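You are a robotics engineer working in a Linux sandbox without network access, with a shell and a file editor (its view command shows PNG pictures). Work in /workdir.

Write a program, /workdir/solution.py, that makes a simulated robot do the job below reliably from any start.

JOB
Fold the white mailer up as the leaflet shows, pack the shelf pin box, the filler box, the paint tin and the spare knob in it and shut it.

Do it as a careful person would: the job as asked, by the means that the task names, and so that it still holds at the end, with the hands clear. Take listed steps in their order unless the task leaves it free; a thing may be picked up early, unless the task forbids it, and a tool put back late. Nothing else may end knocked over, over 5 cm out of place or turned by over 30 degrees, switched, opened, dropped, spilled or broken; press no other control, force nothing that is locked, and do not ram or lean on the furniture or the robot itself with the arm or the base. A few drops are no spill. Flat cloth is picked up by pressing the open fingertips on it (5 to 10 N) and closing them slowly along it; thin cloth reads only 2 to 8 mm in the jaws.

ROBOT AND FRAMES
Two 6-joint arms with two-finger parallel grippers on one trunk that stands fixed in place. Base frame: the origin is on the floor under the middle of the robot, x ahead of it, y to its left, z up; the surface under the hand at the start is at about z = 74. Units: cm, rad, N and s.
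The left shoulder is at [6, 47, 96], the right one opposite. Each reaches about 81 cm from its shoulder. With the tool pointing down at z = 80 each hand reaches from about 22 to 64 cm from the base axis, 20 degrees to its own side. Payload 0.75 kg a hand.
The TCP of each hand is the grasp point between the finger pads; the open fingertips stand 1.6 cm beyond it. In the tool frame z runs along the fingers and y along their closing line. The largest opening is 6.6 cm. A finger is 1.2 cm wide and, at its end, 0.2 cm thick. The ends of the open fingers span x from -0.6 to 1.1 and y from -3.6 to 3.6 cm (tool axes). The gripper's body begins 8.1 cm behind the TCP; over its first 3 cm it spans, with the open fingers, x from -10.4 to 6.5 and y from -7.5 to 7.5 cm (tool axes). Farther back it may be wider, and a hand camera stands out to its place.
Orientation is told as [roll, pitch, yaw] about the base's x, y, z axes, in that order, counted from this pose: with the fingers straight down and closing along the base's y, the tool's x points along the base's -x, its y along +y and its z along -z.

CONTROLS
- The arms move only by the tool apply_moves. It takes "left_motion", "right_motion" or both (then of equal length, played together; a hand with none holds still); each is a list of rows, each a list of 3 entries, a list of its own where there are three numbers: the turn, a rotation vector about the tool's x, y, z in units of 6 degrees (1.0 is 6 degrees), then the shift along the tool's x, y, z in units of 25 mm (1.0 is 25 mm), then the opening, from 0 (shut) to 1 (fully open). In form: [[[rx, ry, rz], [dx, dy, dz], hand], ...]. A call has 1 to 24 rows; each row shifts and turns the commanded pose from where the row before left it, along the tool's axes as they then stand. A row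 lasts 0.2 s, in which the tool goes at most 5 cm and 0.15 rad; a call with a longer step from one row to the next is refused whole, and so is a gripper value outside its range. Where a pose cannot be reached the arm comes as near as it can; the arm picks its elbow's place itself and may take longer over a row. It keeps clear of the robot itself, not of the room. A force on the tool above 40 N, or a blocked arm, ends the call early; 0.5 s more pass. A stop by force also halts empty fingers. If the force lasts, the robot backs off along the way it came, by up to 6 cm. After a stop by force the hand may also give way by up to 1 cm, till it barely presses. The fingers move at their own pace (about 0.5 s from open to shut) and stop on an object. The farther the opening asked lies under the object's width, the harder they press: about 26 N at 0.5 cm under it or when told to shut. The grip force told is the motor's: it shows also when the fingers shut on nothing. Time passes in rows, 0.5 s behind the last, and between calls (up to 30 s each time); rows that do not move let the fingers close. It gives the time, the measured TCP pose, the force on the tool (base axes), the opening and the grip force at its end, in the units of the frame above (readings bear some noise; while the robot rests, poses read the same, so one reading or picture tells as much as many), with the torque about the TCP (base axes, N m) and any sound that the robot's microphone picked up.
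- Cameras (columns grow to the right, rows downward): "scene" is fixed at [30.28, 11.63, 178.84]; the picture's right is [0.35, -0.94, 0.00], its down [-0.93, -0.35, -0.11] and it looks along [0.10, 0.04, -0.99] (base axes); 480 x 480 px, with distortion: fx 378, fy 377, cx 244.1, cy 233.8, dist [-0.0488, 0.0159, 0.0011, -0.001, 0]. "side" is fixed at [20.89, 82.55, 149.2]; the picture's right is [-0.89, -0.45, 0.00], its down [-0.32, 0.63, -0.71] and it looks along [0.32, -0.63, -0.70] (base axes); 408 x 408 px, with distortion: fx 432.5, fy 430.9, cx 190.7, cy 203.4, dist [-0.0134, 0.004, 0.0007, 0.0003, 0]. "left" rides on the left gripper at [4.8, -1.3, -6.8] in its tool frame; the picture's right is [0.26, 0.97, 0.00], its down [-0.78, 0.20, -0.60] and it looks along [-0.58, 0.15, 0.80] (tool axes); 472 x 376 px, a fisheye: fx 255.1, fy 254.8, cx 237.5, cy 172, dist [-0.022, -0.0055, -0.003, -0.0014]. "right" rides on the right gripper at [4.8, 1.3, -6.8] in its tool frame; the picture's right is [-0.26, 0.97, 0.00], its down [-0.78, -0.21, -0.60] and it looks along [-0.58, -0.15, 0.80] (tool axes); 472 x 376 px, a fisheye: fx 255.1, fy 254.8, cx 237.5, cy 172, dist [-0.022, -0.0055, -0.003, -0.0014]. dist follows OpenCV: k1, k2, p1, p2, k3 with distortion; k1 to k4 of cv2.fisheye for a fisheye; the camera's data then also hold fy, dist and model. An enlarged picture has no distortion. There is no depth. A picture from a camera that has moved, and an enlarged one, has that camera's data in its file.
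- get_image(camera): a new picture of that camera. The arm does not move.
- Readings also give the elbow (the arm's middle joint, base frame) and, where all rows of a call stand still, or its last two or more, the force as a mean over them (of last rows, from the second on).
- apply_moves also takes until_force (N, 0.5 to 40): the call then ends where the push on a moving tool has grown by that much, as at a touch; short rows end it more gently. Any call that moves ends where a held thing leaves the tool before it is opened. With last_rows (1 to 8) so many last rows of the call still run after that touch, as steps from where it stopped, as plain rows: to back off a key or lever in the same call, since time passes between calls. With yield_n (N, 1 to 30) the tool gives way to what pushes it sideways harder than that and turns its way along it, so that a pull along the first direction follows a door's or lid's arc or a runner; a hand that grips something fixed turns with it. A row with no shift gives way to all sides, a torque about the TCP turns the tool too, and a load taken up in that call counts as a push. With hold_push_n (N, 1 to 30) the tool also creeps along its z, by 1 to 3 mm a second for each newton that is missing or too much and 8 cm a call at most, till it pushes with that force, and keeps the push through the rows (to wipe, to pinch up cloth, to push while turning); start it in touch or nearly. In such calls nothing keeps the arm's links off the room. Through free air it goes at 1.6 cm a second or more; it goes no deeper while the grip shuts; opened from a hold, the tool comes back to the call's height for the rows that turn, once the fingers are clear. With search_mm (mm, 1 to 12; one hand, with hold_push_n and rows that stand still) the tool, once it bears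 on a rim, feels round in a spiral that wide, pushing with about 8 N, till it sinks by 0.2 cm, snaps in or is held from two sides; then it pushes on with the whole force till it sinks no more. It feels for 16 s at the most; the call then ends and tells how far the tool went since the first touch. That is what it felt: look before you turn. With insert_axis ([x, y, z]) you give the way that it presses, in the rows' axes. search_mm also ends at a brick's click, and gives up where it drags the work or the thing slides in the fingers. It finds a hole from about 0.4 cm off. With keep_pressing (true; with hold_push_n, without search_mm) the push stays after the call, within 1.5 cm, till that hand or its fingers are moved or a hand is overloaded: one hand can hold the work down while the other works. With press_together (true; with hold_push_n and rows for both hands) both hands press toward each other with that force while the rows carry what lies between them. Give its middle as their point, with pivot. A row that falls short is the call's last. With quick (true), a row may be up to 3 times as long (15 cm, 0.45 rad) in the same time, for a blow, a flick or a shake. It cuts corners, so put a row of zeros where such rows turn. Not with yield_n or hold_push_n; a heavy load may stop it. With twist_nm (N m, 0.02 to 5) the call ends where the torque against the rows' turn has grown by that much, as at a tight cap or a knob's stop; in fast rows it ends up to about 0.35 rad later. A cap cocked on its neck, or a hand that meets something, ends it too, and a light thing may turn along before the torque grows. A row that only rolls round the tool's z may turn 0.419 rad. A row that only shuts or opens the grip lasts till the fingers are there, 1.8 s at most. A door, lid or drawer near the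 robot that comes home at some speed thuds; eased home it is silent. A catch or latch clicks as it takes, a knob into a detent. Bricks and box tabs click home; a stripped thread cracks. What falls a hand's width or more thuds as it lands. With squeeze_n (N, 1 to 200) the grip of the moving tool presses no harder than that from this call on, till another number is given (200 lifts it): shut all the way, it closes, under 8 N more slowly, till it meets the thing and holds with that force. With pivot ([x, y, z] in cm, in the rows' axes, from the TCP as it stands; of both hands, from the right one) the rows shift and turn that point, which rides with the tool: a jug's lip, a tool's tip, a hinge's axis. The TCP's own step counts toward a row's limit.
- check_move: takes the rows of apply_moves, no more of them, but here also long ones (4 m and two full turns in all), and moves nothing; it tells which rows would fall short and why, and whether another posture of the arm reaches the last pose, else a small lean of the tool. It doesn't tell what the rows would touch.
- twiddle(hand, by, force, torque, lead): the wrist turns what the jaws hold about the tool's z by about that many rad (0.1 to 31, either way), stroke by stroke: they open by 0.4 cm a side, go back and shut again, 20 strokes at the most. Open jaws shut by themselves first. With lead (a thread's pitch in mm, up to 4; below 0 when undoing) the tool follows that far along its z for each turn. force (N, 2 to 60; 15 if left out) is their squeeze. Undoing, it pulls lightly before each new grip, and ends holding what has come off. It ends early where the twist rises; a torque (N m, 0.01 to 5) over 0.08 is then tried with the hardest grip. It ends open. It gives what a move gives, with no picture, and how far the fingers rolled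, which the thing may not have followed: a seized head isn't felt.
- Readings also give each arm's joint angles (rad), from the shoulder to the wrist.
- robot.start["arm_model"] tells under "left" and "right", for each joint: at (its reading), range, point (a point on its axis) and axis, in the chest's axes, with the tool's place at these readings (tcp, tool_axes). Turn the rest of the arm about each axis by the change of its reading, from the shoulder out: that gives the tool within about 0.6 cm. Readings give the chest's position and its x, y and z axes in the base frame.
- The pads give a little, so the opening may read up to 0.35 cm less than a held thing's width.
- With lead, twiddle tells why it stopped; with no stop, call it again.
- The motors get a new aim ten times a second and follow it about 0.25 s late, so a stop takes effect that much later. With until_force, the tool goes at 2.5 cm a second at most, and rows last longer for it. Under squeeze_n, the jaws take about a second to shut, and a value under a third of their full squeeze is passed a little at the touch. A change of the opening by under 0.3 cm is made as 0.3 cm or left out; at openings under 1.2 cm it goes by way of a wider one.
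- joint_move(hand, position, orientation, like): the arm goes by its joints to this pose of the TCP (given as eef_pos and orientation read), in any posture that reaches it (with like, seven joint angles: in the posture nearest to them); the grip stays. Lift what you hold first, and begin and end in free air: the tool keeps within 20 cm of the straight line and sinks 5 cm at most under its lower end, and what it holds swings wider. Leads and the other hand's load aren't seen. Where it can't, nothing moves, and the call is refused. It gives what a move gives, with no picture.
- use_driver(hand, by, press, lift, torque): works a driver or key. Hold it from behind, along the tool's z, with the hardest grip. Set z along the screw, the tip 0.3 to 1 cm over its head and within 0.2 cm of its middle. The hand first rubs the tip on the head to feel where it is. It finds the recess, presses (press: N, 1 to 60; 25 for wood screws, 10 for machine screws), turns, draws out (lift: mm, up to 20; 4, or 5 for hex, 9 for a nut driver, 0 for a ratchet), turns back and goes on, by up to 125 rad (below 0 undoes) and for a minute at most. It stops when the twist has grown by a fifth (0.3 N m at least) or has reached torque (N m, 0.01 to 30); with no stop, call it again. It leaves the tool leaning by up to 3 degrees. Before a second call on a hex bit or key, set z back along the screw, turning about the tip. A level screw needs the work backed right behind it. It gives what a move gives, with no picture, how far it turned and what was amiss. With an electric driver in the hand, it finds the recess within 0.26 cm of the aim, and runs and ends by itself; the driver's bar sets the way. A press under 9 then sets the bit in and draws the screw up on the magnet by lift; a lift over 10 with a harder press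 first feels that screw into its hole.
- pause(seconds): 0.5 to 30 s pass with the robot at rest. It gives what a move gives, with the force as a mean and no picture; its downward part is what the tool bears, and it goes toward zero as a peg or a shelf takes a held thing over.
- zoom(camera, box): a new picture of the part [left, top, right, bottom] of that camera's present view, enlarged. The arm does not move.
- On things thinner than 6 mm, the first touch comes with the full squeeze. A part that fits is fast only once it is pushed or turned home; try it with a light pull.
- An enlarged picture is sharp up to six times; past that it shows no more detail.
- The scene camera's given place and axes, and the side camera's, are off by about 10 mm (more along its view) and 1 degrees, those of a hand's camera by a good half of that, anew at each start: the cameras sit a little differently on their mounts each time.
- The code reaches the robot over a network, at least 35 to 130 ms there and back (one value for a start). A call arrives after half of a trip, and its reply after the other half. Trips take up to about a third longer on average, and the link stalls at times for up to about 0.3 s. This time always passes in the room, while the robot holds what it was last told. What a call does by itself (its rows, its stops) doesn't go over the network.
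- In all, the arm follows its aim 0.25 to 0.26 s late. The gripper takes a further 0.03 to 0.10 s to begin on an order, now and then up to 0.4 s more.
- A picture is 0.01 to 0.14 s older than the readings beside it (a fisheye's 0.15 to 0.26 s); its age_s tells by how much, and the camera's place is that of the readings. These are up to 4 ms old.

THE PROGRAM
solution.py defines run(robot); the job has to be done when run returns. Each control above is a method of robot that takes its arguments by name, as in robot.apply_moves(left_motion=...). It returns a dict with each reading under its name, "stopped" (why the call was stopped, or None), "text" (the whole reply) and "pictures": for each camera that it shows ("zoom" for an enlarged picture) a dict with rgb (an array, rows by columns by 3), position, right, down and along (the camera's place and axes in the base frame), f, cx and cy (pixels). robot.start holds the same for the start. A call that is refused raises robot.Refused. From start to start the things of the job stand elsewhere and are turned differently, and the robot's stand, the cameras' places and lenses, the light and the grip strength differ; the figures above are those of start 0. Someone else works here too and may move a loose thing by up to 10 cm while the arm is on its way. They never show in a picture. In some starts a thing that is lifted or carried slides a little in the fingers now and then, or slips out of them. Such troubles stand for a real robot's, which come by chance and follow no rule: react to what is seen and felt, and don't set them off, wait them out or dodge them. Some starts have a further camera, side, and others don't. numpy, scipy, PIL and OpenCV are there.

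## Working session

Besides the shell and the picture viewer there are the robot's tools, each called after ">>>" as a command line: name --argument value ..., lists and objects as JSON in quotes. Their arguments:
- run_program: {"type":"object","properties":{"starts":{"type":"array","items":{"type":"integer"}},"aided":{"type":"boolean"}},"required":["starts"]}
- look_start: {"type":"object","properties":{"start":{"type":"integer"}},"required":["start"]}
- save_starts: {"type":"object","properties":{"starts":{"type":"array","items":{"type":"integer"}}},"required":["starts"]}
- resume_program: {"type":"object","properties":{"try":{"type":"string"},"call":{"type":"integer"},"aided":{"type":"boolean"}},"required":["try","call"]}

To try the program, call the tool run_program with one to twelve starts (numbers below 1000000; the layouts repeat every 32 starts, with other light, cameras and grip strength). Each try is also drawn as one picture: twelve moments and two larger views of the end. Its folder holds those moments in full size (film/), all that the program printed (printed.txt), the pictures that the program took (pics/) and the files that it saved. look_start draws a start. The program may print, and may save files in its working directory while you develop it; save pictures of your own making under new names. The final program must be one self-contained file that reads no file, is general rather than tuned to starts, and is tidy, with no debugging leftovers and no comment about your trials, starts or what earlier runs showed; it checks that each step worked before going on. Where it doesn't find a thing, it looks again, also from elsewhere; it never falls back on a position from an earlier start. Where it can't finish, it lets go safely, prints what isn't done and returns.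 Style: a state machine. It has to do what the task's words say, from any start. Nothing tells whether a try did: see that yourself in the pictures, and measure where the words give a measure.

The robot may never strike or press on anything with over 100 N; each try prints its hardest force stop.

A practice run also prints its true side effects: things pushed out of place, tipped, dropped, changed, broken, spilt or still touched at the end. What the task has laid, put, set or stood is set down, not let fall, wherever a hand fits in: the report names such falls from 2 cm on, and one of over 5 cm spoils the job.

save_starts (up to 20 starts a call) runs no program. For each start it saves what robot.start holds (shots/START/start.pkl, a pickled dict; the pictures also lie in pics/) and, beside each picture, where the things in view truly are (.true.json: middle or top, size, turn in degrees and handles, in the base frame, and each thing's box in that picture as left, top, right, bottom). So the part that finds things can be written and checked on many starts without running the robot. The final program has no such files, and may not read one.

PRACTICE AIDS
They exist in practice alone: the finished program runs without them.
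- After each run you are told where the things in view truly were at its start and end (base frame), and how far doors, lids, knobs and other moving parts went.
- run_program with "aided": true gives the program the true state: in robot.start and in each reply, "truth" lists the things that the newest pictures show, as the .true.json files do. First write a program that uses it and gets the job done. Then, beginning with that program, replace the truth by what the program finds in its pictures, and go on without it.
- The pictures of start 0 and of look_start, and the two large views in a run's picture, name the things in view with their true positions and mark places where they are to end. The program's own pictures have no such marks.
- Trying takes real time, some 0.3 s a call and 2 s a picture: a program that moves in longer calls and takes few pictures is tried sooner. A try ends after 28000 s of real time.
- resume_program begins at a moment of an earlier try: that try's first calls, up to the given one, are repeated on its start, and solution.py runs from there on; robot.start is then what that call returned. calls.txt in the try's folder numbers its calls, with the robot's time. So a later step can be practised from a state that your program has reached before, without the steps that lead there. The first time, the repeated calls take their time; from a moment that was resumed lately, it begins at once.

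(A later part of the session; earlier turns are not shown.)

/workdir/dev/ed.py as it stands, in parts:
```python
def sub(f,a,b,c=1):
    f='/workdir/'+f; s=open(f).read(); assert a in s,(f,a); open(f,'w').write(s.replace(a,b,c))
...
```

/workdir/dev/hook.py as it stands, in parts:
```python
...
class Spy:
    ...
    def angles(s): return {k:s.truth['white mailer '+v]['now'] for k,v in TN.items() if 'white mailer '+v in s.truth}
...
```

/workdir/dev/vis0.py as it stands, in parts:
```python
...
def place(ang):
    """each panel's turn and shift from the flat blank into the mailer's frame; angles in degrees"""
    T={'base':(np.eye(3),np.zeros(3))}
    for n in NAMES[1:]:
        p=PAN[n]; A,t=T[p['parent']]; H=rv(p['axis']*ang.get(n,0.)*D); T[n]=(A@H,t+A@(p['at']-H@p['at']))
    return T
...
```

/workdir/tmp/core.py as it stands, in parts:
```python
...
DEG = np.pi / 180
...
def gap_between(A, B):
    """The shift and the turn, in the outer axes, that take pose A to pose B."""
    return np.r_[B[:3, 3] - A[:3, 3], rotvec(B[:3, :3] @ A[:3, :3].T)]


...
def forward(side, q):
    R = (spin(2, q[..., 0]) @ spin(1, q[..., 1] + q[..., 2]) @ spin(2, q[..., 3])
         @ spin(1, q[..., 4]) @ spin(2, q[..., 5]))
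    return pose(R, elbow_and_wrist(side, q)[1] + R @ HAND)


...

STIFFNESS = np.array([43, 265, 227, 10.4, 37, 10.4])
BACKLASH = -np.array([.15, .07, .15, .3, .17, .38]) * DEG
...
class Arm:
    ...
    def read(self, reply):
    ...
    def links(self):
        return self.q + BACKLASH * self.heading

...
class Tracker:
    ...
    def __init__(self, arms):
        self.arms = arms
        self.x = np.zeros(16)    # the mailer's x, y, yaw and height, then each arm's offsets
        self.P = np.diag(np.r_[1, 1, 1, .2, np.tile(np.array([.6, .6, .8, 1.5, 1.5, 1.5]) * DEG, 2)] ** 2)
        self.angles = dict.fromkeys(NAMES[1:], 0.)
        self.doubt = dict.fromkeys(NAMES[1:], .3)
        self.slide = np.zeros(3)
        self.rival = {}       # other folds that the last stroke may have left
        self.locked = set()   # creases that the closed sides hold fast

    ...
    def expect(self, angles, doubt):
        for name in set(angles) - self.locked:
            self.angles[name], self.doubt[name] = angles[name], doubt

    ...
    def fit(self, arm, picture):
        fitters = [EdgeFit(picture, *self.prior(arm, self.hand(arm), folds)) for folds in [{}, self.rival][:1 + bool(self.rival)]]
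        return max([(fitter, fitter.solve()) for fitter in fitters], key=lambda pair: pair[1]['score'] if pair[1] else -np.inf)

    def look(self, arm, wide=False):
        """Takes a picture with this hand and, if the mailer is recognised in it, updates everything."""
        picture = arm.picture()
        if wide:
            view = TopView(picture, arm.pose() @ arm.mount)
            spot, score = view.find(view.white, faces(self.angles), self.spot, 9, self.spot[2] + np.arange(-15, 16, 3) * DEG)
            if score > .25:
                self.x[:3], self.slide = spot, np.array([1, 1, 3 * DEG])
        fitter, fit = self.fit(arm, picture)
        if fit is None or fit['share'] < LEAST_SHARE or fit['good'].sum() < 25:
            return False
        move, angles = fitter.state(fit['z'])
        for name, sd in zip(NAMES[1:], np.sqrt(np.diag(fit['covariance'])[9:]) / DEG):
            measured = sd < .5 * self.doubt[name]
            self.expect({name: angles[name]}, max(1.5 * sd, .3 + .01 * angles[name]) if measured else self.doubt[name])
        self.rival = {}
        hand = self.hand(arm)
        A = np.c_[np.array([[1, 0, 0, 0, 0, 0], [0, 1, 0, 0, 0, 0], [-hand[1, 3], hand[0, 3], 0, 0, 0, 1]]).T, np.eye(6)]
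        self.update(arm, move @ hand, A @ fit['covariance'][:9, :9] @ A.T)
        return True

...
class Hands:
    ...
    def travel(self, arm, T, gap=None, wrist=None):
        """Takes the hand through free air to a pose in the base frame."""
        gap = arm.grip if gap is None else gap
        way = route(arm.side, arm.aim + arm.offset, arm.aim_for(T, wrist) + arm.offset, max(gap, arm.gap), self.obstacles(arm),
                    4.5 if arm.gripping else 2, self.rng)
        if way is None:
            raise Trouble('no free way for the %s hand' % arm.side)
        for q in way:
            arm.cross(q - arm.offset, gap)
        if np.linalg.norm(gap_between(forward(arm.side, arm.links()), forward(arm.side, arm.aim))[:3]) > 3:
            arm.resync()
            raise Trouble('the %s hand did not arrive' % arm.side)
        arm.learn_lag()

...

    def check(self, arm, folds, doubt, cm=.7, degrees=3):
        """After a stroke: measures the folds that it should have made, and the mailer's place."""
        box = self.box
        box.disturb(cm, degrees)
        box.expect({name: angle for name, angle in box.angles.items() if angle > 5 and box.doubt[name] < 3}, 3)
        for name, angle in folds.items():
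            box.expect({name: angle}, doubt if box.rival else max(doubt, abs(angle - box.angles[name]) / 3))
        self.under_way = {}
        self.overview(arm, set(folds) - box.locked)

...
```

```bash
cd /workdir && cat src/20_model.py src/30_vision.py
```

```text
# ---------------------------------------------------------------- the mailer

HALF = .15


class Panel:
    """A piece of the blank, as it lies when flat: its crease, its cut edges and its outline."""

    def __init__(self, parent, crease, out, cuts, outline=None):
        self.parent = parent
        self.crease = np.array([*crease, HALF])
        self.out = np.array([*out, 0.])
        self.axis = np.cross(self.out, EZ)
        self.cuts = [np.array(c, float) for c in cuts]
        corners = np.vstack(self.cuts) if outline is None else np.array(outline)
        self.outline = cv2.convexHull(corners.astype(np.float32))[:, 0].astype(float)


def make_panels():
    def mirror(line, sx, sy):
        return [(sx * x, sy * y) for x, y in (line if sx * sy > 0 else line[::-1])]

    def oblong(x0, x1, y0, y1):
        return [(x0, y0), (x1, y0), (x1, y1), (x0, y1)]

    slot = [(7.97, 1.72), (7.97, 3.98), (8.43, 3.98), (8.43, 1.72), (7.97, 1.72)]
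    notch = [(-1.08 * np.cos(t), -11.2 + 1.08 * np.sin(t)) for t in np.linspace(0, np.pi, 7)]
    tuck = [(7.31, 21.85), (7.27, 25.03), (6.96, 25.97), (6.12, 26.76), (5.04, 27.05)]
    ear = [(8.6, 5.77), (13.16, 5.77), (13.53, 6.14), (13.54, 9.44), (11.05, 10.86), (8.6, 11.04)]
    wing = [(7.82, 11.57), (8.7, 11.77), (9.75, 12.38), (10.75, 13.31), (11.77, 14.61), (12.66, 16),
            (12.68, 19.42), (7.82, 21.13)]
    inner = [(20.99, 1.98), (21.28, 2.07), (21.28, 3.6), (20.99, 3.69), (20.99, 4.83), (15.31, 5.12)]
    panels = {
        'floor': Panel(None, (0, 0), (1, 0), [mirror(slot, a, b) for a in (1, -1) for b in (1, -1)],
                       oblong(-8.83, 8.83, -5.4, 5.4)),
        'front': Panel('floor', (0, -5.4), (0, -1), [[(-8.5, -11.2), *notch, (8.5, -11.2)]],
                       oblong(-8.5, 8.5, -11.2, -5.4)),
        'back': Panel('floor', (0, 5.4), (0, 1), [], oblong(-8.5, 8.5, 5.4, 11.2)),
        'lid': Panel('back', (0, 11.2), (0, 1), [], oblong(-7.75, 7.75, 11.2, 21.7)),
        'tuck': Panel('lid', (0, 21.7), (0, 1), [tuck + mirror(tuck, -1, 1)])}
    for s, n in ((1, 'R'), (-1, 'L')):
        panels['front ear ' + n] = Panel('front', (s * 8.49, -8), (s, 0), [mirror(ear, s, -1)])
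        panels['back ear ' + n] = Panel('back', (s * 8.49, 8), (s, 0), [mirror(ear, s, 1)])
        panels['wing ' + n] = Panel('lid', (s * 7.75, 16), (s, 0), [mirror(wing, s, 1)])
        panels['outer ' + n] = Panel('floor', (s * 8.83, 0), (s, 0),
                                     [mirror([(14.64, 5.55), (8.83, 5.55)], s, b) for b in (1, -1)])
        panels['top ' + n] = Panel('outer ' + n, (s * 14.64, 0), (s, 0), [], oblong(s * 14.64, s * 15.31, -5.15, 5.15))
        panels['inner ' + n] = Panel('top ' + n, (s * 15.31, 0), (s, 0), [mirror(mirror(inner, 1, -1) + inner, s, 1)])
    return panels


PANELS = make_panels()
NAMES = list(PANELS)
INDEX = {name: i for i, name in enumerate(NAMES)}
SIGN = {'R': 1, 'L': -1}
EARS = [name for name in NAMES if ' ear ' in name]
RAISED = 19.5    # a finger fits under a panel that stands this steep
OPPOSITE = {'R': 'L', 'L': 'R'}


def side_names(n):
    return ['outer ' + n, 'top ' + n, 'inner ' + n]


def carried_by(name):
    """Which panels turn along when this one's crease is folded."""
    def hangs(n):
        return n == name or n is not None and hangs(PANELS[n].parent)
    return np.array([hangs(n) for n in NAMES])


CARRIED = np.array([carried_by(name) for name in NAMES])


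@functools.lru_cache(20000)
def folded(name, angle):
    return about(PANELS[name].crease, PANELS[name].axis * angle * DEG)


def placed(angles):
    """Each panel's move from the flat blank into the mailer's frame; angles in degrees by name."""
    moves = [np.eye(4)]
    for name in NAMES[1:]:
        moves.append(moves[INDEX[PANELS[name].parent]] @ folded(name, float(angles.get(name, 0))))
    return np.array(moves)


def moved(moves, points, owner):
    return np.einsum('nij,nj->ni', moves[owner, :3, :3], points) + moves[owner, :3, 3]


def within(outline, xy, margin=0.):
    edge = unit(np.roll(outline, -1, 0) - outline)
    return (edge[:, 0] * (xy[:, None, 1] - outline[:, 1]) - edge[:, 1] * (xy[:, None, 0] - outline[:, 0]) >= margin).all(1)


def along_lines(lines, step):
    """Points on lines of the flat blank, with the outward normals there."""
    points, normals = [], []
    for line in lines:
        for a, b in zip(line[:-1], line[1:]):
            length = np.linalg.norm(b - a)
            if length > .4:
                n = max(1, int(length / step))
                points += [[*(a + (k + .5) / n * (b - a)), HALF] for k in range(n)]
                normals += [[(b - a)[1] / length, (a - b)[0] / length, 0]] * n
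    return np.reshape(points, (-1, 3)), np.reshape(normals, (-1, 3))


def card_points(step):
    """Points all over the card, and the panel of each."""
    grid = np.stack(np.meshgrid(np.arange(-21, 21.1, step), np.arange(-11, 27, step)), -1).reshape(-1, 2)
    parts = [np.vstack([np.insert(grid[within(p.outline, grid, .3)], 2, HALF, 1), np.insert(p.outline, 2, HALF, 1),
                        along_lines([np.vstack([p.outline, p.outline[:1]])], step * .7)[0]]) for p in PANELS.values()]
    return np.vstack(parts), np.repeat(np.arange(len(parts)), [len(p) for p in parts])


CARD, CARD_OWNER = card_points(1.5)


def card(angles):
    return moved(placed(angles), CARD, CARD_OWNER)


def faces(angles):
    return [apply(move, np.insert(panel.outline, 2, HALF, 1)) for move, panel in zip(placed(angles), PANELS.values())]


def on_panel(name, tip, toward_wrist):
    """The hand's pose, on the flat blank, for a pinch of that panel by its faces."""
    return aimed([*tip, HALF], -np.array([*toward_wrist, 0.]), EZ)


def sprung_back(angle):
    """Where a crease comes to rest after it was held at this angle."""
    return max(0., min(angle - 16, .59 * angle))


# ---------------------------------------------------------------- pictures

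def lens(picture, points):
    """The pixels of points given in the camera's axes."""
    x, y, z = np.moveaxis(points, -1, 0)
    model, k = picture.get('model'), picture.get('dist')
    if model == 'fisheye':
        r = np.hypot(x, y) + 1e-9
        t = np.minimum(np.arctan2(r, z), 1.45)
        scale = t * np.polyval([k[3], k[2], k[1], k[0], 1], t * t) / r
        u, v = x * scale, y * scale
    else:
        u, v = x / np.maximum(z, 1e-3), y / np.maximum(z, 1e-3)
        if k is not None:
            r2 = np.minimum(u * u + v * v, 2)
            scale = np.polyval([k[4], k[1], k[0], 1], r2)
            u, v = (u * scale + 2 * k[2] * u * v + k[3] * (r2 + 2 * u * u),
                    v * scale + k[2] * (r2 + 2 * v * v) + 2 * k[3] * u * v)
    return np.stack([picture['cx'] + picture['f'] * u, picture['cy'] + picture.get('fy', picture['f']) * v], -1)


def camera_pose(data):
    u, _, vt = np.linalg.svd(np.c_[data['right'], data['down'], data['along']])
    return pose(u @ vt, data['position'])


def project(picture, camera, points):
    return lens(picture, (points - camera[:3, 3]) @ camera[:3, :3])


def sample(image, pixels):
    flat = pixels.reshape(-1, 2).astype(np.float32)
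    padded = np.vstack([flat, np.zeros((512 - len(flat) % 512, 2), np.float32)]).reshape(-1, 512, 2)
    values = cv2.remap(image, padded, None, cv2.INTER_LINEAR, borderMode=cv2.BORDER_REPLICATE)
    return values.reshape(-1, *image.shape[2:])[:len(flat)].reshape(*pixels.shape[:-1], *image.shape[2:])


def disc(size):
    return cv2.getStructuringElement(cv2.MORPH_ELLIPSE, (size, size))


def clear_of_robot(rgb):
    """1 where the picture shows neither the black robot nor its own border."""
    bright = rgb.max(2)
    dark = (bright < .3 * np.percentile(bright, 90)).astype(np.uint8)
    clear = 1 - cv2.dilate(cv2.morphologyEx(dark, cv2.MORPH_OPEN, disc(11)), disc(9))
    clear[:3] = clear[-3:] = clear[:, :3] = clear[:, -3:] = 0
    return clear.astype(np.float32)


def across(pixels, along, outward):
    """Unit normals of lines in the picture, pointing to the outward side."""
    n = unit((along - pixels)[:, ::-1] * [1, -1])
    return n * np.where(((outward - pixels) * n).sum(1) < 0, -1, 1)[:, None]


def strongest(change, strength, s, reach):
    """For profiles along lines, the best peak of the change near the middle: its offset and its strength."""
    peak = (change[:, 1:-1] >= change[:, :-2]) & (change[:, 1:-1] > change[:, 2:])
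    score = np.where(peak, np.minimum(strength[:, 1:-1], .35) * np.exp(-.5 * (s[1:-1] / reach) ** 2), 0)
    i, row = score.argmax(1) + 1, np.arange(len(change))
    a, b, c = change[row, i - 1], change[row, i], change[row, i + 1]
    return s[i] + .25 * np.clip((a - c) / (a - 2 * b + c - 1e-6), -1, 1), np.where(score.max(1) > 0, strength[row, i], 0)


def profiles(image, pixels, normals, reach):
    """Offsets along the normals, and the picture's values a pixel before and a pixel beyond each."""
    s = np.arange(-reach - 1.5, reach + 1.6, .5)
    values = sample(image, pixels[:, None] + s[:, None] * normals[:, None])
    return s[2:-2], values[:, :-4], values[:, 4:]


def robust_step(J, misfit, weight, scale, z):
    """A step of robust least squares for values z with a unit prior; gives the new z and its covariance."""
    step = np.zeros(len(z))
    for _ in range(3):
        w = weight / (1 + ((misfit - J @ step) / scale) ** 2) ** 2 / scale ** 2
        H = (J.T * w) @ J + np.eye(len(z))
        step = np.linalg.solve(H, (J.T * w) @ misfit - z)
    return z + step, np.linalg.inv(H)


def find_mount(picture, side, gap):
    """A hand camera's pose in its hand's frame, from the outline of the open fingers."""
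    s = 1 if side == 'left' else -1
    nominal = camera_pose(dict(position=np.array([4.8, -1.3 * s, -6.8]) - TIP, right=[.26 * s, .97, 0],
                               down=[-.78, .205 * s, -.6], along=[-.58, .15 * s, .8]))
    lines = [((-.34, 0, 0), (.34, 0, 0), (0, -1, 0)), ((-.557, .019, -.2), (-2.593, .576, -6), (-1, -1, 0)),
             ((.571, .382, -.4), (1.243, 1.714, -3.6), (1, 0, .3))]
    points, along, outward = (np.vstack(part) for part in zip(*[
        (np.linspace(a, b, 12) * [1, y, 1] + [0, y * gap / 2, 0], np.tile(np.subtract(b, a) * [1, y, 1], (12, 1)),
         np.tile(np.multiply(n, [1, y, 1]), (12, 1))) for y in (1, -1) for a, b, n in lines]))
    image = picture['rgb'].max(2).astype(np.float32)
    spread = np.r_[[.6] * 3, [.6 * DEG] * 3]

    def see(z, where=points):
        return project(picture, nudged(nominal, z * spread), where)

    z = np.zeros(6)
    normals = -across(see(z), see(z, points + .01 * along), see(z, points + .01 * outward))
    grid = np.stack(np.meshgrid(*[np.arange(-1.8, 1.81, .2)] * 3), -1).reshape(-1, 3)
    pixels = project(picture, nominal, points - grid[:, None])
    level = np.log(cv2.GaussianBlur(image, (0, 0), 1.5) + 15)
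    contrast = np.minimum(sample(level, pixels - 4 * normals) - sample(level, pixels + 4 * normals), .8)
    z[:3] = grid[contrast.sum(1).argmax()] / spread[:3]
    for reach in (8, 8, 5, 5, 3, 3):
        pixels = see(z)
        offsets, before, beyond = profiles(image, pixels, normals, reach)
        offset, strength = strongest(before - beyond, (before - beyond) / (before + 12), offsets, reach)
        J = np.stack([((see(z + e) - pixels) * normals).sum(1) / .01 for e in .01 * np.eye(6)], 1)
        z, _ = robust_step(J, offset, strength > .2, max(.6, reach / 2 - 1), z)
    return nudged(nominal, z * spread)


SIGHT = unit([0, -.25, 1])    # the way in which a hand camera sees best past its fingers


def clear_of_fingers(picture, mount):
    """1 where a hand camera sees past its open fingers."""
    clear = np.zeros(picture['rgb'].shape[:2], np.float32)
    cv2.circle(clear, (int(picture['cx']), int(picture['cy'])), int(picture['f']), 1, -1)
    clear[:5] = clear[-5:] = clear[:, :5] = clear[:, -5:] = 0
    for finger in np.split(finger_corners(OPEN), 2):
        finger = np.vstack([finger, finger[2:] - 1.5 * EZ, finger[2] * [1, .55, 1]])
        cv2.fillConvexPoly(clear, cv2.convexHull(project(picture, mount, finger).astype(np.int32)), 0)
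    return cv2.erode(clear, disc(15))


# ---------------------------------------------------------------- the mailer in a picture

def edge_points(lines):
    parts = [along_lines(lines(panel), EDGE_STEP) for panel in PANELS.values()]
    return (np.vstack([p[0] for p in parts]), np.vstack([p[1] for p in parts]),
            np.repeat(np.arange(len(parts)), [len(p[0]) for p in parts]))


def crease_line(panel):
    corners = panel.outline - panel.crease[:2]
    reach = (corners @ panel.axis[:2])[corners @ panel.out[:2] < .3]
    return [panel.crease[:2] + np.outer([reach.min(), reach.max()], panel.axis[:2])] if panel.parent else []


EDGE_STEP = .35
CUT, CUT_NORMAL, CUT_OWNER = edge_points(lambda panel: panel.cuts)
CREASE, _, CREASE_OWNER = edge_points(crease_line)
CREASE_PARENT = np.array([INDEX[PANELS[NAMES[i]].parent] for i in CREASE_OWNER])


def ray_hits(moves, eye, points):
    """Where along the rays from the eye (0) through the points (1) each panel is met; inf where it is not."""
    hits = np.full((len(NAMES), len(points)), np.inf)
    for i, panel in enumerate(PANELS.values()):
        R, p = moves[i, :3, :3], moves[i, :3, 3]
        start, ray = (eye - p) @ R, (points - eye) @ R
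        for z in (0, 2 * HALF):
            t = (z - start[2]) / (ray[:, 2] + 1e-12)
            met = within(panel.outline, start[:2] + t[:, None] * ray[:, :2]) & (t > 0)
            hits[i] = np.where(met, np.minimum(hits[i], t), hits[i])
    return hits


def edges_in_sight(moves, eye):
    """The mailer's edges as an eye sees them.

    Gives points, their lines' directions, the way across from the card's face, the panels that carry them,
    whether the dark core of a cut lies beside them, and how surely they show.
    """
    points, up = moved(moves, CUT, CUT_OWNER), moves[CUT_OWNER, :3, 2]
    out = np.einsum('nij,nj->ni', moves[CUT_OWNER, :3, :3], CUT_NORMAL)
    facing, core = dot(unit(eye - points), up), dot(unit(eye - points), out) > .2
    near, steep, core = up * HALF * np.sign(facing), abs(facing[:, 0]) > .12, core[:, 0]
    parts = [(points + near, np.cross(up, out), np.where(core[:, None], -near, out), CUT_OWNER, CUT_OWNER, core, steep | core, ~steep),
             (points - near, np.cross(up, out), near, CUT_OWNER, CUT_OWNER, core, core, core)]
    points, first, second = moved(moves, CREASE, CREASE_OWNER), moves[CREASE_PARENT, :3, 2], moves[CREASE_OWNER, :3, 2]
    along, sight, inward = unit(np.cross(first, second)), unit(eye - points), unit(first + second)
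    out = unit(np.cross(along, sight))
    out *= -np.sign(dot(out, inward))
    rim, valley = dot(sight, first) * dot(sight, second) < 0, dot(sight, first) > 0
    points += HALF * np.where(rim, out, np.where(valley, inward / np.maximum(dot(inward, first), .5), -inward))
    bent, never = dot(first, second)[:, 0] < .85, np.zeros(len(points), bool)
    parts.append((points, along, out, CREASE_PARENT, CREASE_OWNER, never, bent, never))
    points, along, out, owner, joined, core, shown, backed = map(np.concatenate, zip(*parts))
    inside = np.r_[np.zeros(2 * len(CUT), bool), ~rim[:, 0]]
    points, along, out, owner, joined, core, backed, inside = (a[shown] for a in (points, along, out, owner, joined, core, backed, inside))
    hits = ray_hits(moves, eye, points)
    hits[owner, np.arange(len(points))] = hits[joined, np.arange(len(points))] = np.inf
    over = np.isfinite(hits.min(0)) | inside
    sure = np.where(over, np.where(core, .7, .25), np.where(backed, .25, 1))
    return [a[hits.min(0) > .995] for a in (points, along, out, owner, core, sure)]


class Sight:
    """How the mailer's cuts and creases appear in a picture.

    Its values z, each with a unit prior, are the mailer's slide and turn on the table,
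    the camera's shift and its turn about a pivot, and the creases' angles.
    """

    def __init__(self, picture, clear, camera, pivot, angles, spread):
        self.picture, self.clear, self.camera, self.pivot, self.angles, self.spread = picture, clear, camera, pivot, angles, spread

    def state(self, z):
        """The move that corrects the camera's pose in the mailer's frame, and the angles."""
        x = z * self.spread
        move = pose(spin(2, x[2]), [x[0], x[1], 0]) @ pose(p=x[3:6]) @ about(self.pivot, x[6:9])
        return move, {name: self.angles[name] + d / DEG for name, d in zip(NAMES[1:], x[9:])}

    def view(self, z, flow=True):
        """The edge points in the picture: pixels, normals, weights, dark cores, and how the pixels move with z."""
        move, angles = self.state(z)
        camera, moves = move @ self.camera, placed(angles)
        edges = edges_in_sight(moves, camera[:3, 3])
        pixels = project(self.picture, camera, edges[0])
        seen = (sample(self.clear, pixels) > .99) & (unit(edges[0] - camera[:3, 3]) @ camera[:3, 2] > .15)
        pixels, points, along, out, owner, core, sure = (a[seen] for a in (pixels, *edges))
        slope = np.stack([project(self.picture, camera, points + .01 * e) - pixels for e in np.eye(3)], -1) / .01
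        along, out = np.einsum('nij,knj->kni', slope, np.array([along, out]))
        weight = np.clip(np.linalg.norm(along, axis=1) * EDGE_STEP / 4, 0, 1) * sure
        J = None
        if flow:
            pivot = apply(move, [self.pivot])[0]
            flow = [0 * points - EX, 0 * points - EY, np.cross(points, EZ)]
            flow += [0 * points - move[:3, i] for i in range(3)] + [np.cross(points - pivot, move[:3, i]) for i in range(3)]
            flow += [np.cross(moves[i, :3, :3] @ panel.axis, points - apply(moves[i], [panel.crease])) * CARRIED[i, owner, None]
                     for i, panel in enumerate(PANELS.values()) if i]
            J = np.einsum('nij,knj->nik', slope, np.array(flow)) * self.spread
        return pixels, across(pixels, pixels + along, pixels + out), weight, core, J

    def promise(self):
        """How much doubt a picture from here would leave in each value."""
        _, normals, weight, _, J = self.view(0 * self.spread)
        J = np.einsum('ni,nik->nk', normals, J)
        return np.sqrt(np.diag(np.linalg.inv((J.T * weight ** 2 / 4) @ J + np.eye(len(self.spread))))) * self.spread


class EdgeFit(Sight):
    """Fits the mailer's cuts and creases to a picture."""

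    def __init__(self, picture, *prior):
        super().__init__(picture, clear_of_robot(picture['rgb']), *prior)
        rgb = cv2.GaussianBlur(picture['rgb'].astype(np.float32), (0, 0), .6) + 6
        soft = np.log(cv2.GaussianBlur(rgb, (0, 0), 1))
        warmth, pixels = soft[..., 0] - soft[..., 2], project(picture, self.camera, card(self.angles))
        pale = np.percentile(np.r_[sample(warmth, pixels)[sample(self.clear, pixels) > .99], warmth.mean()], 30)
        pale = np.clip(1.6 - 4 * abs(warmth - pale), .4, 1).astype(np.float32)
        self.image = np.dstack([rgb[..., ::2], pale, self.clear])
        coarse = cv2.GaussianBlur(self.image, (0, 0), 2.2)
        self.coarse = np.dstack([np.log(coarse[..., 1]), 1.5 * np.log(coarse[..., 0] / coarse[..., 1]), coarse[..., 2], self.clear])

    def steps(self, pixels, normals, core, reach):
        """How far along each normal the pale card ends, and how clearly (0 to 1)."""
        offsets, before, beyond = profiles(self.image, pixels, normals, reach)
        fall = (before - beyond)[..., :2]
        change = np.where(core[:, None], fall[..., 1], np.linalg.norm(fall, axis=-1) / 1.2)
        pale = np.maximum(before[..., 2], np.c_[before[:, :2, 2], before[:, :-2, 2]])
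        strength = change / np.maximum(before[..., 1], beyond[..., 1]) * pale * (before[..., 3] * beyond[..., 3] > .99)
        offset, strength = strongest(change, strength, offsets, reach)
        return offset, np.clip((strength - .05) / .12, 0, 1)

    def guesses(self, z0):
        """The best of many random values around z0, judged by the contrast across the edges."""
        pixels, normals, weight, _, J = self.view(z0)
        if len(pixels) < 20:
            return []
        every = slice(None, None, len(pixels) // 250 + 1)
        pixels, normals, weight, J = pixels[every], normals[every], weight[every] * every.step, J[every]
        rng = np.random.default_rng(0)
        Z = rng.normal(size=(3000, len(z0))) * 1.2 - z0
        for k in range(4):
            at = pixels + np.moveaxis(J @ Z.T, -1, 0)
            inner, outer = sample(self.coarse, at - 4 * normals), sample(self.coarse, at + 4 * normals)
            contrast = np.clip(np.linalg.norm((inner - outer)[..., :2], axis=-1), 0, .5) * inner[..., 2] * inner[..., 3] * outer[..., 3]
            best = Z[np.argsort(.15 * ((Z + z0) ** 2).sum(1) - contrast @ weight)[:25]]
            Z = np.vstack([best, np.repeat(best, 40, 0) + rng.normal(size=(1000, len(z0))) * .4 / (k + 1)])
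        return [z0 + best[i] for i in (0, 10, 24)]

    def refine(self, z, reaches=(12, 8, 5, 5, 3, 3, 2, 2)):
        for reach in reaches:
            pixels, normals, weight, core, J = self.view(z)
            if len(pixels) < 20:
                return None
            offset, clarity = self.steps(pixels, normals, core, reach)
            z, covariance = robust_step(np.einsum('ni,nik->nk', normals, J), offset, weight * clarity / 4, max(.7, reach / 2.5), z)
        good = weight * clarity * np.exp(-offset ** 2)
        return dict(z=z, covariance=covariance * np.outer(self.spread, self.spread), pixels=pixels, good=good, weight=weight,
                    share=good.sum() / weight.sum(), score=good.sum() - .3 * weight.sum() - .5 * z @ z)

    def rough_score(self, z):
        pixels, normals, weight, core, _ = self.view(z, False)
        if len(pixels) < 20:
            return -np.inf
        offset, clarity = self.steps(pixels, normals, core, 4)
        return weight @ (clarity * np.exp(-offset ** 2 / 9) - .3) - .5 * z @ z

    def solve(self):
        """The best fit; each crease that is in much doubt is then tried at all its likely angles."""
        start = np.zeros(len(self.spread))
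        fits = [fit for fit in map(self.refine, [start] + self.guesses(start)) if fit]
        best = max(fits, key=lambda fit: fit['score'], default=None)
        for i in np.flatnonzero(self.spread[9:] > 5 * DEG) + 9 if best else ():
            trials = np.tile(best['z'], (int(min(6 * self.spread[i] / (3 * DEG), 45)), 1))
            trials[:, i] = np.linspace(-3, 3, len(trials))
            z = max(trials, key=self.rough_score)
            if abs(z[i] - best['z'][i]) * self.spread[i] > 3 * DEG:
                best = max([best, self.refine(z, (5, 5, 3, 2, 2)) or best], key=lambda fit: fit['score'])
        return best
```

```bash
cd /workdir && cat dev/ed.py && python - <<'E'
exec(open('/workdir/dev/ed.py').read())
sub(A,"STIFFNESS = np.array([43, 265, 227, 10.4, 37, 10.4])","STIFFNESS = np.array([43, 265, 227, 35, 100, 35])")
sub(A,"""        self.rival = {}       # other folds that the last stroke may have left
""","""        self.outcomes = []    # the folds that the last stroke may have left
""")
sub(A,"for folds in [{}, self.rival][:1 + bool(self.rival)]]","for folds in self.outcomes or [{}]]")
sub(A,"fit['good'].sum() < 25","fit['good'].sum() < 15")
sub(A,"""        self.rival = {}
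        hand""","""        unsure = [{name: angle for name, angle in folds.items() if self.doubt[name] > 5} for folds in self.outcomes]
        self.outcomes = [folds for folds in unsure if folds]
        hand""")
sub(H,"""    def check(self, arm, folds, doubt, cm=.7, degrees=3):
        \"\"\"After a stroke: measures the folds that it should have made, and the mailer's place.\"\"\"
""","""    def check(self, arm, folds, doubt, cm=.7, degrees=3, others=()):
        \"\"\"After a stroke: measures the mailer's place, and whether it has these folds, the old ones or others.\"\"\"
""")
sub(H,"""        for name, angle in folds.items():
            box.expect({name: angle}, doubt if box.rival else max(doubt, abs(angle - box.angles[name]) / 3))
""","""        box.outcomes = [folds, {name: box.angles[name] for name in folds}, *others] if folds else []
        box.expect(folds, doubt)
""")
sub(H,"""        if np.linalg.norm(gap_between(forward(arm.side, arm.links()), forward(arm.side, arm.aim))[:3]) > 3:
""","""        miss = gap_between(forward(arm.side, arm.links()), forward(arm.side, arm.aim))
        if np.linalg.norm(miss[:3]) > 3 or np.linalg.norm(miss[3:]) > 6 * DEG:
""")
E
grep -n "rival" src/*; cat src/78_lid.py; cat src/50_plan.py
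```

```text
def sub(f,a,b,c=1):
    f='/workdir/'+f; s=open(f).read(); assert a in s,(f,a); open(f,'w').write(s.replace(a,b,c))
def cut(f,a,b,new):
    f='/workdir/'+f; s=open(f).read(); i=s.index(a); j=s.index(b,i) if b else len(s); open(f,'w').write(s[:i]+new+s[j:])
K,M,V,A,R,P,H,F,HK='src/10_kin.py src/20_model.py src/30_vision.py src/40_arm.py src/45_room.py src/50_plan.py src/60_hands.py src/70_fold.py dev/hook.py'.split()
PK='src/75_pack.py'; LD='src/78_lid.py'; J='src/80_job.py'
src/70_fold.py:208:        box.rival = {**stroke.rest, 'front': box.angles['front'], 'back': box.angles['back']}
src/78_lid.py:60:        self.box.rival = stroke.rest


# ---------------------------------------------------------------- the lid

class Closer(Packer):

    def tuck_strokes(self, angles):
        lid, tuck = angles['lid'], angles['tuck']
        grips = [on_panel('tuck', (slant / 16, 24.2), slanted(1, 1, slant)) for slant in (0, -15, 15, -30, 30)]
        return self.bend_strokes(angles, 'tuck', grips, ['lid', 'tuck'], [(lid, tuck), (-9, 109)], [(lid, 66)], (lid, 62), 5)

    def wing_strokes(self, angles, n, top=161):
        """Pushes a wing round by its foot, where the lid gives least, until it lies almost on the lid."""
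        wing, sx = 'wing ' + n, SIGN[n]
        path = through([wing, 'lid'], [(angles[wing], angles['lid']), (angles[wing] + 20, angles['lid'] + 5), (top, angles['lid'] - 5)], 9)
        shapes, turned = [{**angles, **step} for step in path], np.array([step[wing] for step in path])
        ways = [(first, last, roll) for first, last in (((45, 30), (50, -35)), ((60, 20), (55, -25))) for roll in (-90, -45, 0, 45, 90)]
        return [push_stroke(wing, (sx * 11.5, 16), shapes, turning(first, last, roll, sx, turned / top),
                            max((turned < 80).sum() - 1, 0), rest={wing: sprung_back(top - 5), 'lid': angles['lid']},
                            holds=self.holds(angles, n))
                for first, last, roll in ways]

    def fork(self, shape):
        """The lean, the gap and the place of the front finger of a hand that has the lid and its tuck between its fingertips."""
        moves = placed(shape)
        front, back = apply(moves[INDEX['tuck']], [(0, 25, 0)])[0], apply(moves[INDEX['lid']], [(0, 17.9, 0)])[0]
        slope = np.arctan2(front[2] - back[2], back[1] - front[1])
        lean = min(slope, 25 * DEG)
        return lean, min(OPEN, np.linalg.norm(back - front) + slope - lean), front

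    def shut_strokes(self, angles):
        """Curls the tuck in and brings it down behind the front wall; then the back finger alone presses the lid home."""
        lid = angles['lid']
        path = through(['lid', 'tuck'], [(lid, angles['tuck']), (np.clip(lid, 12, 48), 100), (np.clip(lid, 22, 48), 124), (75, 124)], 4)
        shapes = [{**angles, **step} for step in path]
        steps = [self.fork(shape) for shape in shapes]
        lean, gap, _ = steps[-1]
        for step in through(['lid', 'lean', 'gap'], [(75, lean / DEG, gap), (75, -12, 4.4), (75, -2, OPEN), (90, 0, OPEN)], 4)[1:]:
            shapes.append({**angles, 'lid': step['lid'], 'tuck': 90 + (90 - step['lid']) * .65})
            back = apply(placed(shapes[-1])[INDEX['lid']], [(0, 17.9, 0)])[0]
            steps.append((step['lean'] * DEG, step['gap'], back - spin(0, -step['lean'] * DEG)[:, 1] * step['gap']))
        strokes = []
        for aside, flip in itertools.product(np.array([0, -20, 20]) * DEG, (np.eye(4), FLIP)):
            poses = [pose(spin(0, -lean), front) @ pose(spin(1, aside) @ DOWN, (0, gap / 2, .5 * abs(aside))) @ flip for lean, gap, front in steps]
            strokes.append(Stroke([poses[0] @ shift(z=-4), *poses], [OPEN] + [step[1] for step in steps], [angles] + shapes,
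                                  ('lid', 'tuck', 'front'), peak=len(path) + 1, rest={'lid': 48, 'tuck': 58}))
        return strokes

    def shut(self, stroke):
        arm, peak = self.left, stroke.peak
        self.reach(arm, stroke)
        for part in np.split(np.arange(len(stroke.poses)), [3, peak // 2, peak - 5, peak, peak + 8]):
            self.trace(arm, stroke.poses[part], stroke.gaps[part], speed=.7, squeeze_n=8)
            arm.settle()
            self.note('shut %.0f/%.0f' % (stroke.shapes[part[-1]]['lid'], stroke.shapes[part[-1]]['tuck']))
        arm.follow([arm.aim] * 4, push=np.linspace(4, 16, 4))
        self.note('pressed')
        arm.push = 0.
        arm.line(shift(z=8) @ arm.aimed_pose())
        self.box.rival = stroke.rest
        self.box.expect({'tuck': 88}, 6)
        self.check(arm, {'lid': 88}, 7)


# ---------------------------------------------------------------- planning

HAND_FRONT = 19.5    # no hand may come nearer to the robot's stand
ARM_RADIUS = 3.5


class Stroke:
    """A hand's way in the mailer's frame: poses, jaw gaps, the mailer's folds at each, and what the fingers may touch."""

    def __init__(self, poses, gaps, shapes, touch=(), **details):
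        self.wrist = 1
        self.holds = None    # poses in which the right hand may hold the mailer meanwhile
        self.rest = {}       # the folds that the stroke should leave
        self.poses = np.array(poses)
        self.gaps = np.broadcast_to(gaps, len(poses))
        self.shapes = shapes if isinstance(shapes, list) else [shapes] * len(poses)
        self.touch = touch
        self.keys = np.unique(np.linspace(0, len(poses) - 1, 14).round().astype(int))
        self.__dict__.update(details)

    def other_wrist(self):
        twin = copy.copy(self)
        twin.wrist = -self.wrist
        return twin

    def clearance(self, side):
        """How far the hand keeps from the table and from the card that it is not meant to touch."""
        untouched = ~np.isin(CARD_OWNER, [INDEX[name] for name in self.touch])
        least = apply(self.poses, body_corners(side))[..., 2].min()
        for k in self.keys:
            points = apply(inv(self.poses[k]), card(self.shapes[k]))
            least = min(least, body_distance(side, points).min() - HALF,
                        finger_distance(points[untouched], self.gaps[k]).min() - HALF + .5)
        return least


def stand_room(side, T):
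    """How far hands at these poses keep from the robot's own stand."""
    corners = np.insert(np.vstack([body_corners(side), finger_corners(OPEN)]), 3, 1, 1)
    x, z = (corners @ T[..., axis, :].reshape(-1, 4).T for axis in (0, 2))
    return np.maximum(x - HAND_FRONT, z - 104).min(0).reshape(T.shape[:-2])


def reach_margin(side, poses, wrist):
    """How well an arm can follow poses (..., k, 4, 4) without a jump; positive if it can."""
    q = inverse(side, poses, wrist)
    margin = np.minimum(joint_room(q), stand_room(side, poses) / 20).min(-1)
    return np.where(abs(np.diff(q, axis=-2)).max((-1, -2), initial=0) < 1.2, margin, -1)


def arm_distance(side, q, points):
    elbow, wrist = elbow_and_wrist(side, q)
    return np.minimum(segment_distance(elbow, wrist, points).min(-1),
                      segment_distance(0 * elbow + SHOULDER[side], elbow, points).min(-1)) - ARM_RADIUS


def free_distance(side, q, gap, points):
    """How far the whole arm, at each of the joint angles q, keeps from the points and the table."""
    T = forward(side, q)
    local = apply(inv(T), points)
    lowest = apply(T, np.vstack([body_corners(side), finger_corners(gap)]))[..., 2].min(-1) - TABLE
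    return np.min([body_distance(side, local).min(-1), finger_distance(local, gap).min(-1),
                   arm_distance(side, q, points), lowest, stand_room(side, T) + 2.5], 0)


def route(side, start, goal, gap, points, want, rng):
    """Joint angles that lead from start to goal clear of the points; None if no way is found."""
    ends = free_distance(side, np.array([start, goal]), gap, points)
    tips = forward(side, np.array([start, goal]))

    def clear(way):
        steps = np.vstack([np.linspace(a, b, int(abs(b - a) @ [25, 25, 20, 10, 10, 6]) + 6) for a, b in zip(way, way[1:])])
        for q in (steps[5::16], steps[3::4], steps):
            near = np.linalg.norm(forward(side, q)[:, None, :3, 3] - tips[:, :3, 3], axis=-1)
            need = np.minimum(want, (ends - .15 + .15 * np.maximum(near - 4 * (ends < .6), 0)).min(1)) + 3 * (abs(q[:, 4]) < STRAIGHT - .1)
            if (free_distance(side, q, gap, points) < need).any():
                return False
        return True

    if clear([start, goal]):
        return [goal]
    ways = []
    for size in np.repeat([4, 8, 13, 20, 28], 60):
        vias = [nudged(T @ shift(z=-rng.uniform(0, size / 2)),
                       np.r_[rng.normal(0, size / 4, 2), rng.uniform(0, size), rng.normal(0, size / 100, 3)]) for T in tips]
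        vias = np.array([inverse(side, T, np.sign(q[4])) for T, q in zip(vias, (start, goal))])
        ways += [np.array([start, *v, goal]) for v in (vias, vias[:1], vias[1:]) if joint_room(v).min() > -.05]
    ways.sort(key=lambda way: np.linalg.norm(np.diff(way, axis=0) * [4, 4, 3, 1, 1.5, .7], axis=1).sum())
    return next((list(way[1:]) for way in ways if clear(way)), None)


SPOTS = np.stack(np.meshgrid(np.arange(26., 59, 2), np.arange(6., 63, 2), np.arange(-180, 180, 10) * DEG, indexing='ij'), -1)
SPOT_FRAMES = on_table(SPOTS)


def spot_cell(spot):
    cell = np.round((spot - SPOTS[0, 0, 0]) / [2, 2, 10 * DEG]).astype(int)
    return (*np.clip(cell[:2], 0, np.array(SPOTS.shape[:2]) - 1), cell[2] % SPOTS.shape[2])


def spread_from(start, cost, q):
    """The least cost of dragging from the start cell to each cell, and each cell's step back."""
    steps = [(i, j, k) for i in (-1, 0, 1) for j in (-1, 0, 1) for k in (-1, 0, 1) if i or j or k]
    prices = []
    for step in steps:
        price = cost * np.linalg.norm(step) + np.where(abs(q - np.roll(q, step, (0, 1, 2))).max(-1) < 1, 0, np.inf)
        if step[0]:
            price[0 if step[0] > 0 else -1] = np.inf
        if step[1]:
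            price[:, 0 if step[1] > 0 else -1] = np.inf
        prices.append(price)
    total, back = np.full(cost.shape, np.inf), np.zeros(cost.shape + (3,), int)
    total[start], changed = 0, True
    while changed:
        changed = False
        for step, price in zip(steps, prices):
            offer = np.roll(total, step, (0, 1, 2)) + price
            better = offer < total - 1e-6
            total[better], back[better] = offer[better], step
            changed |= better.any()
    return total, back
```

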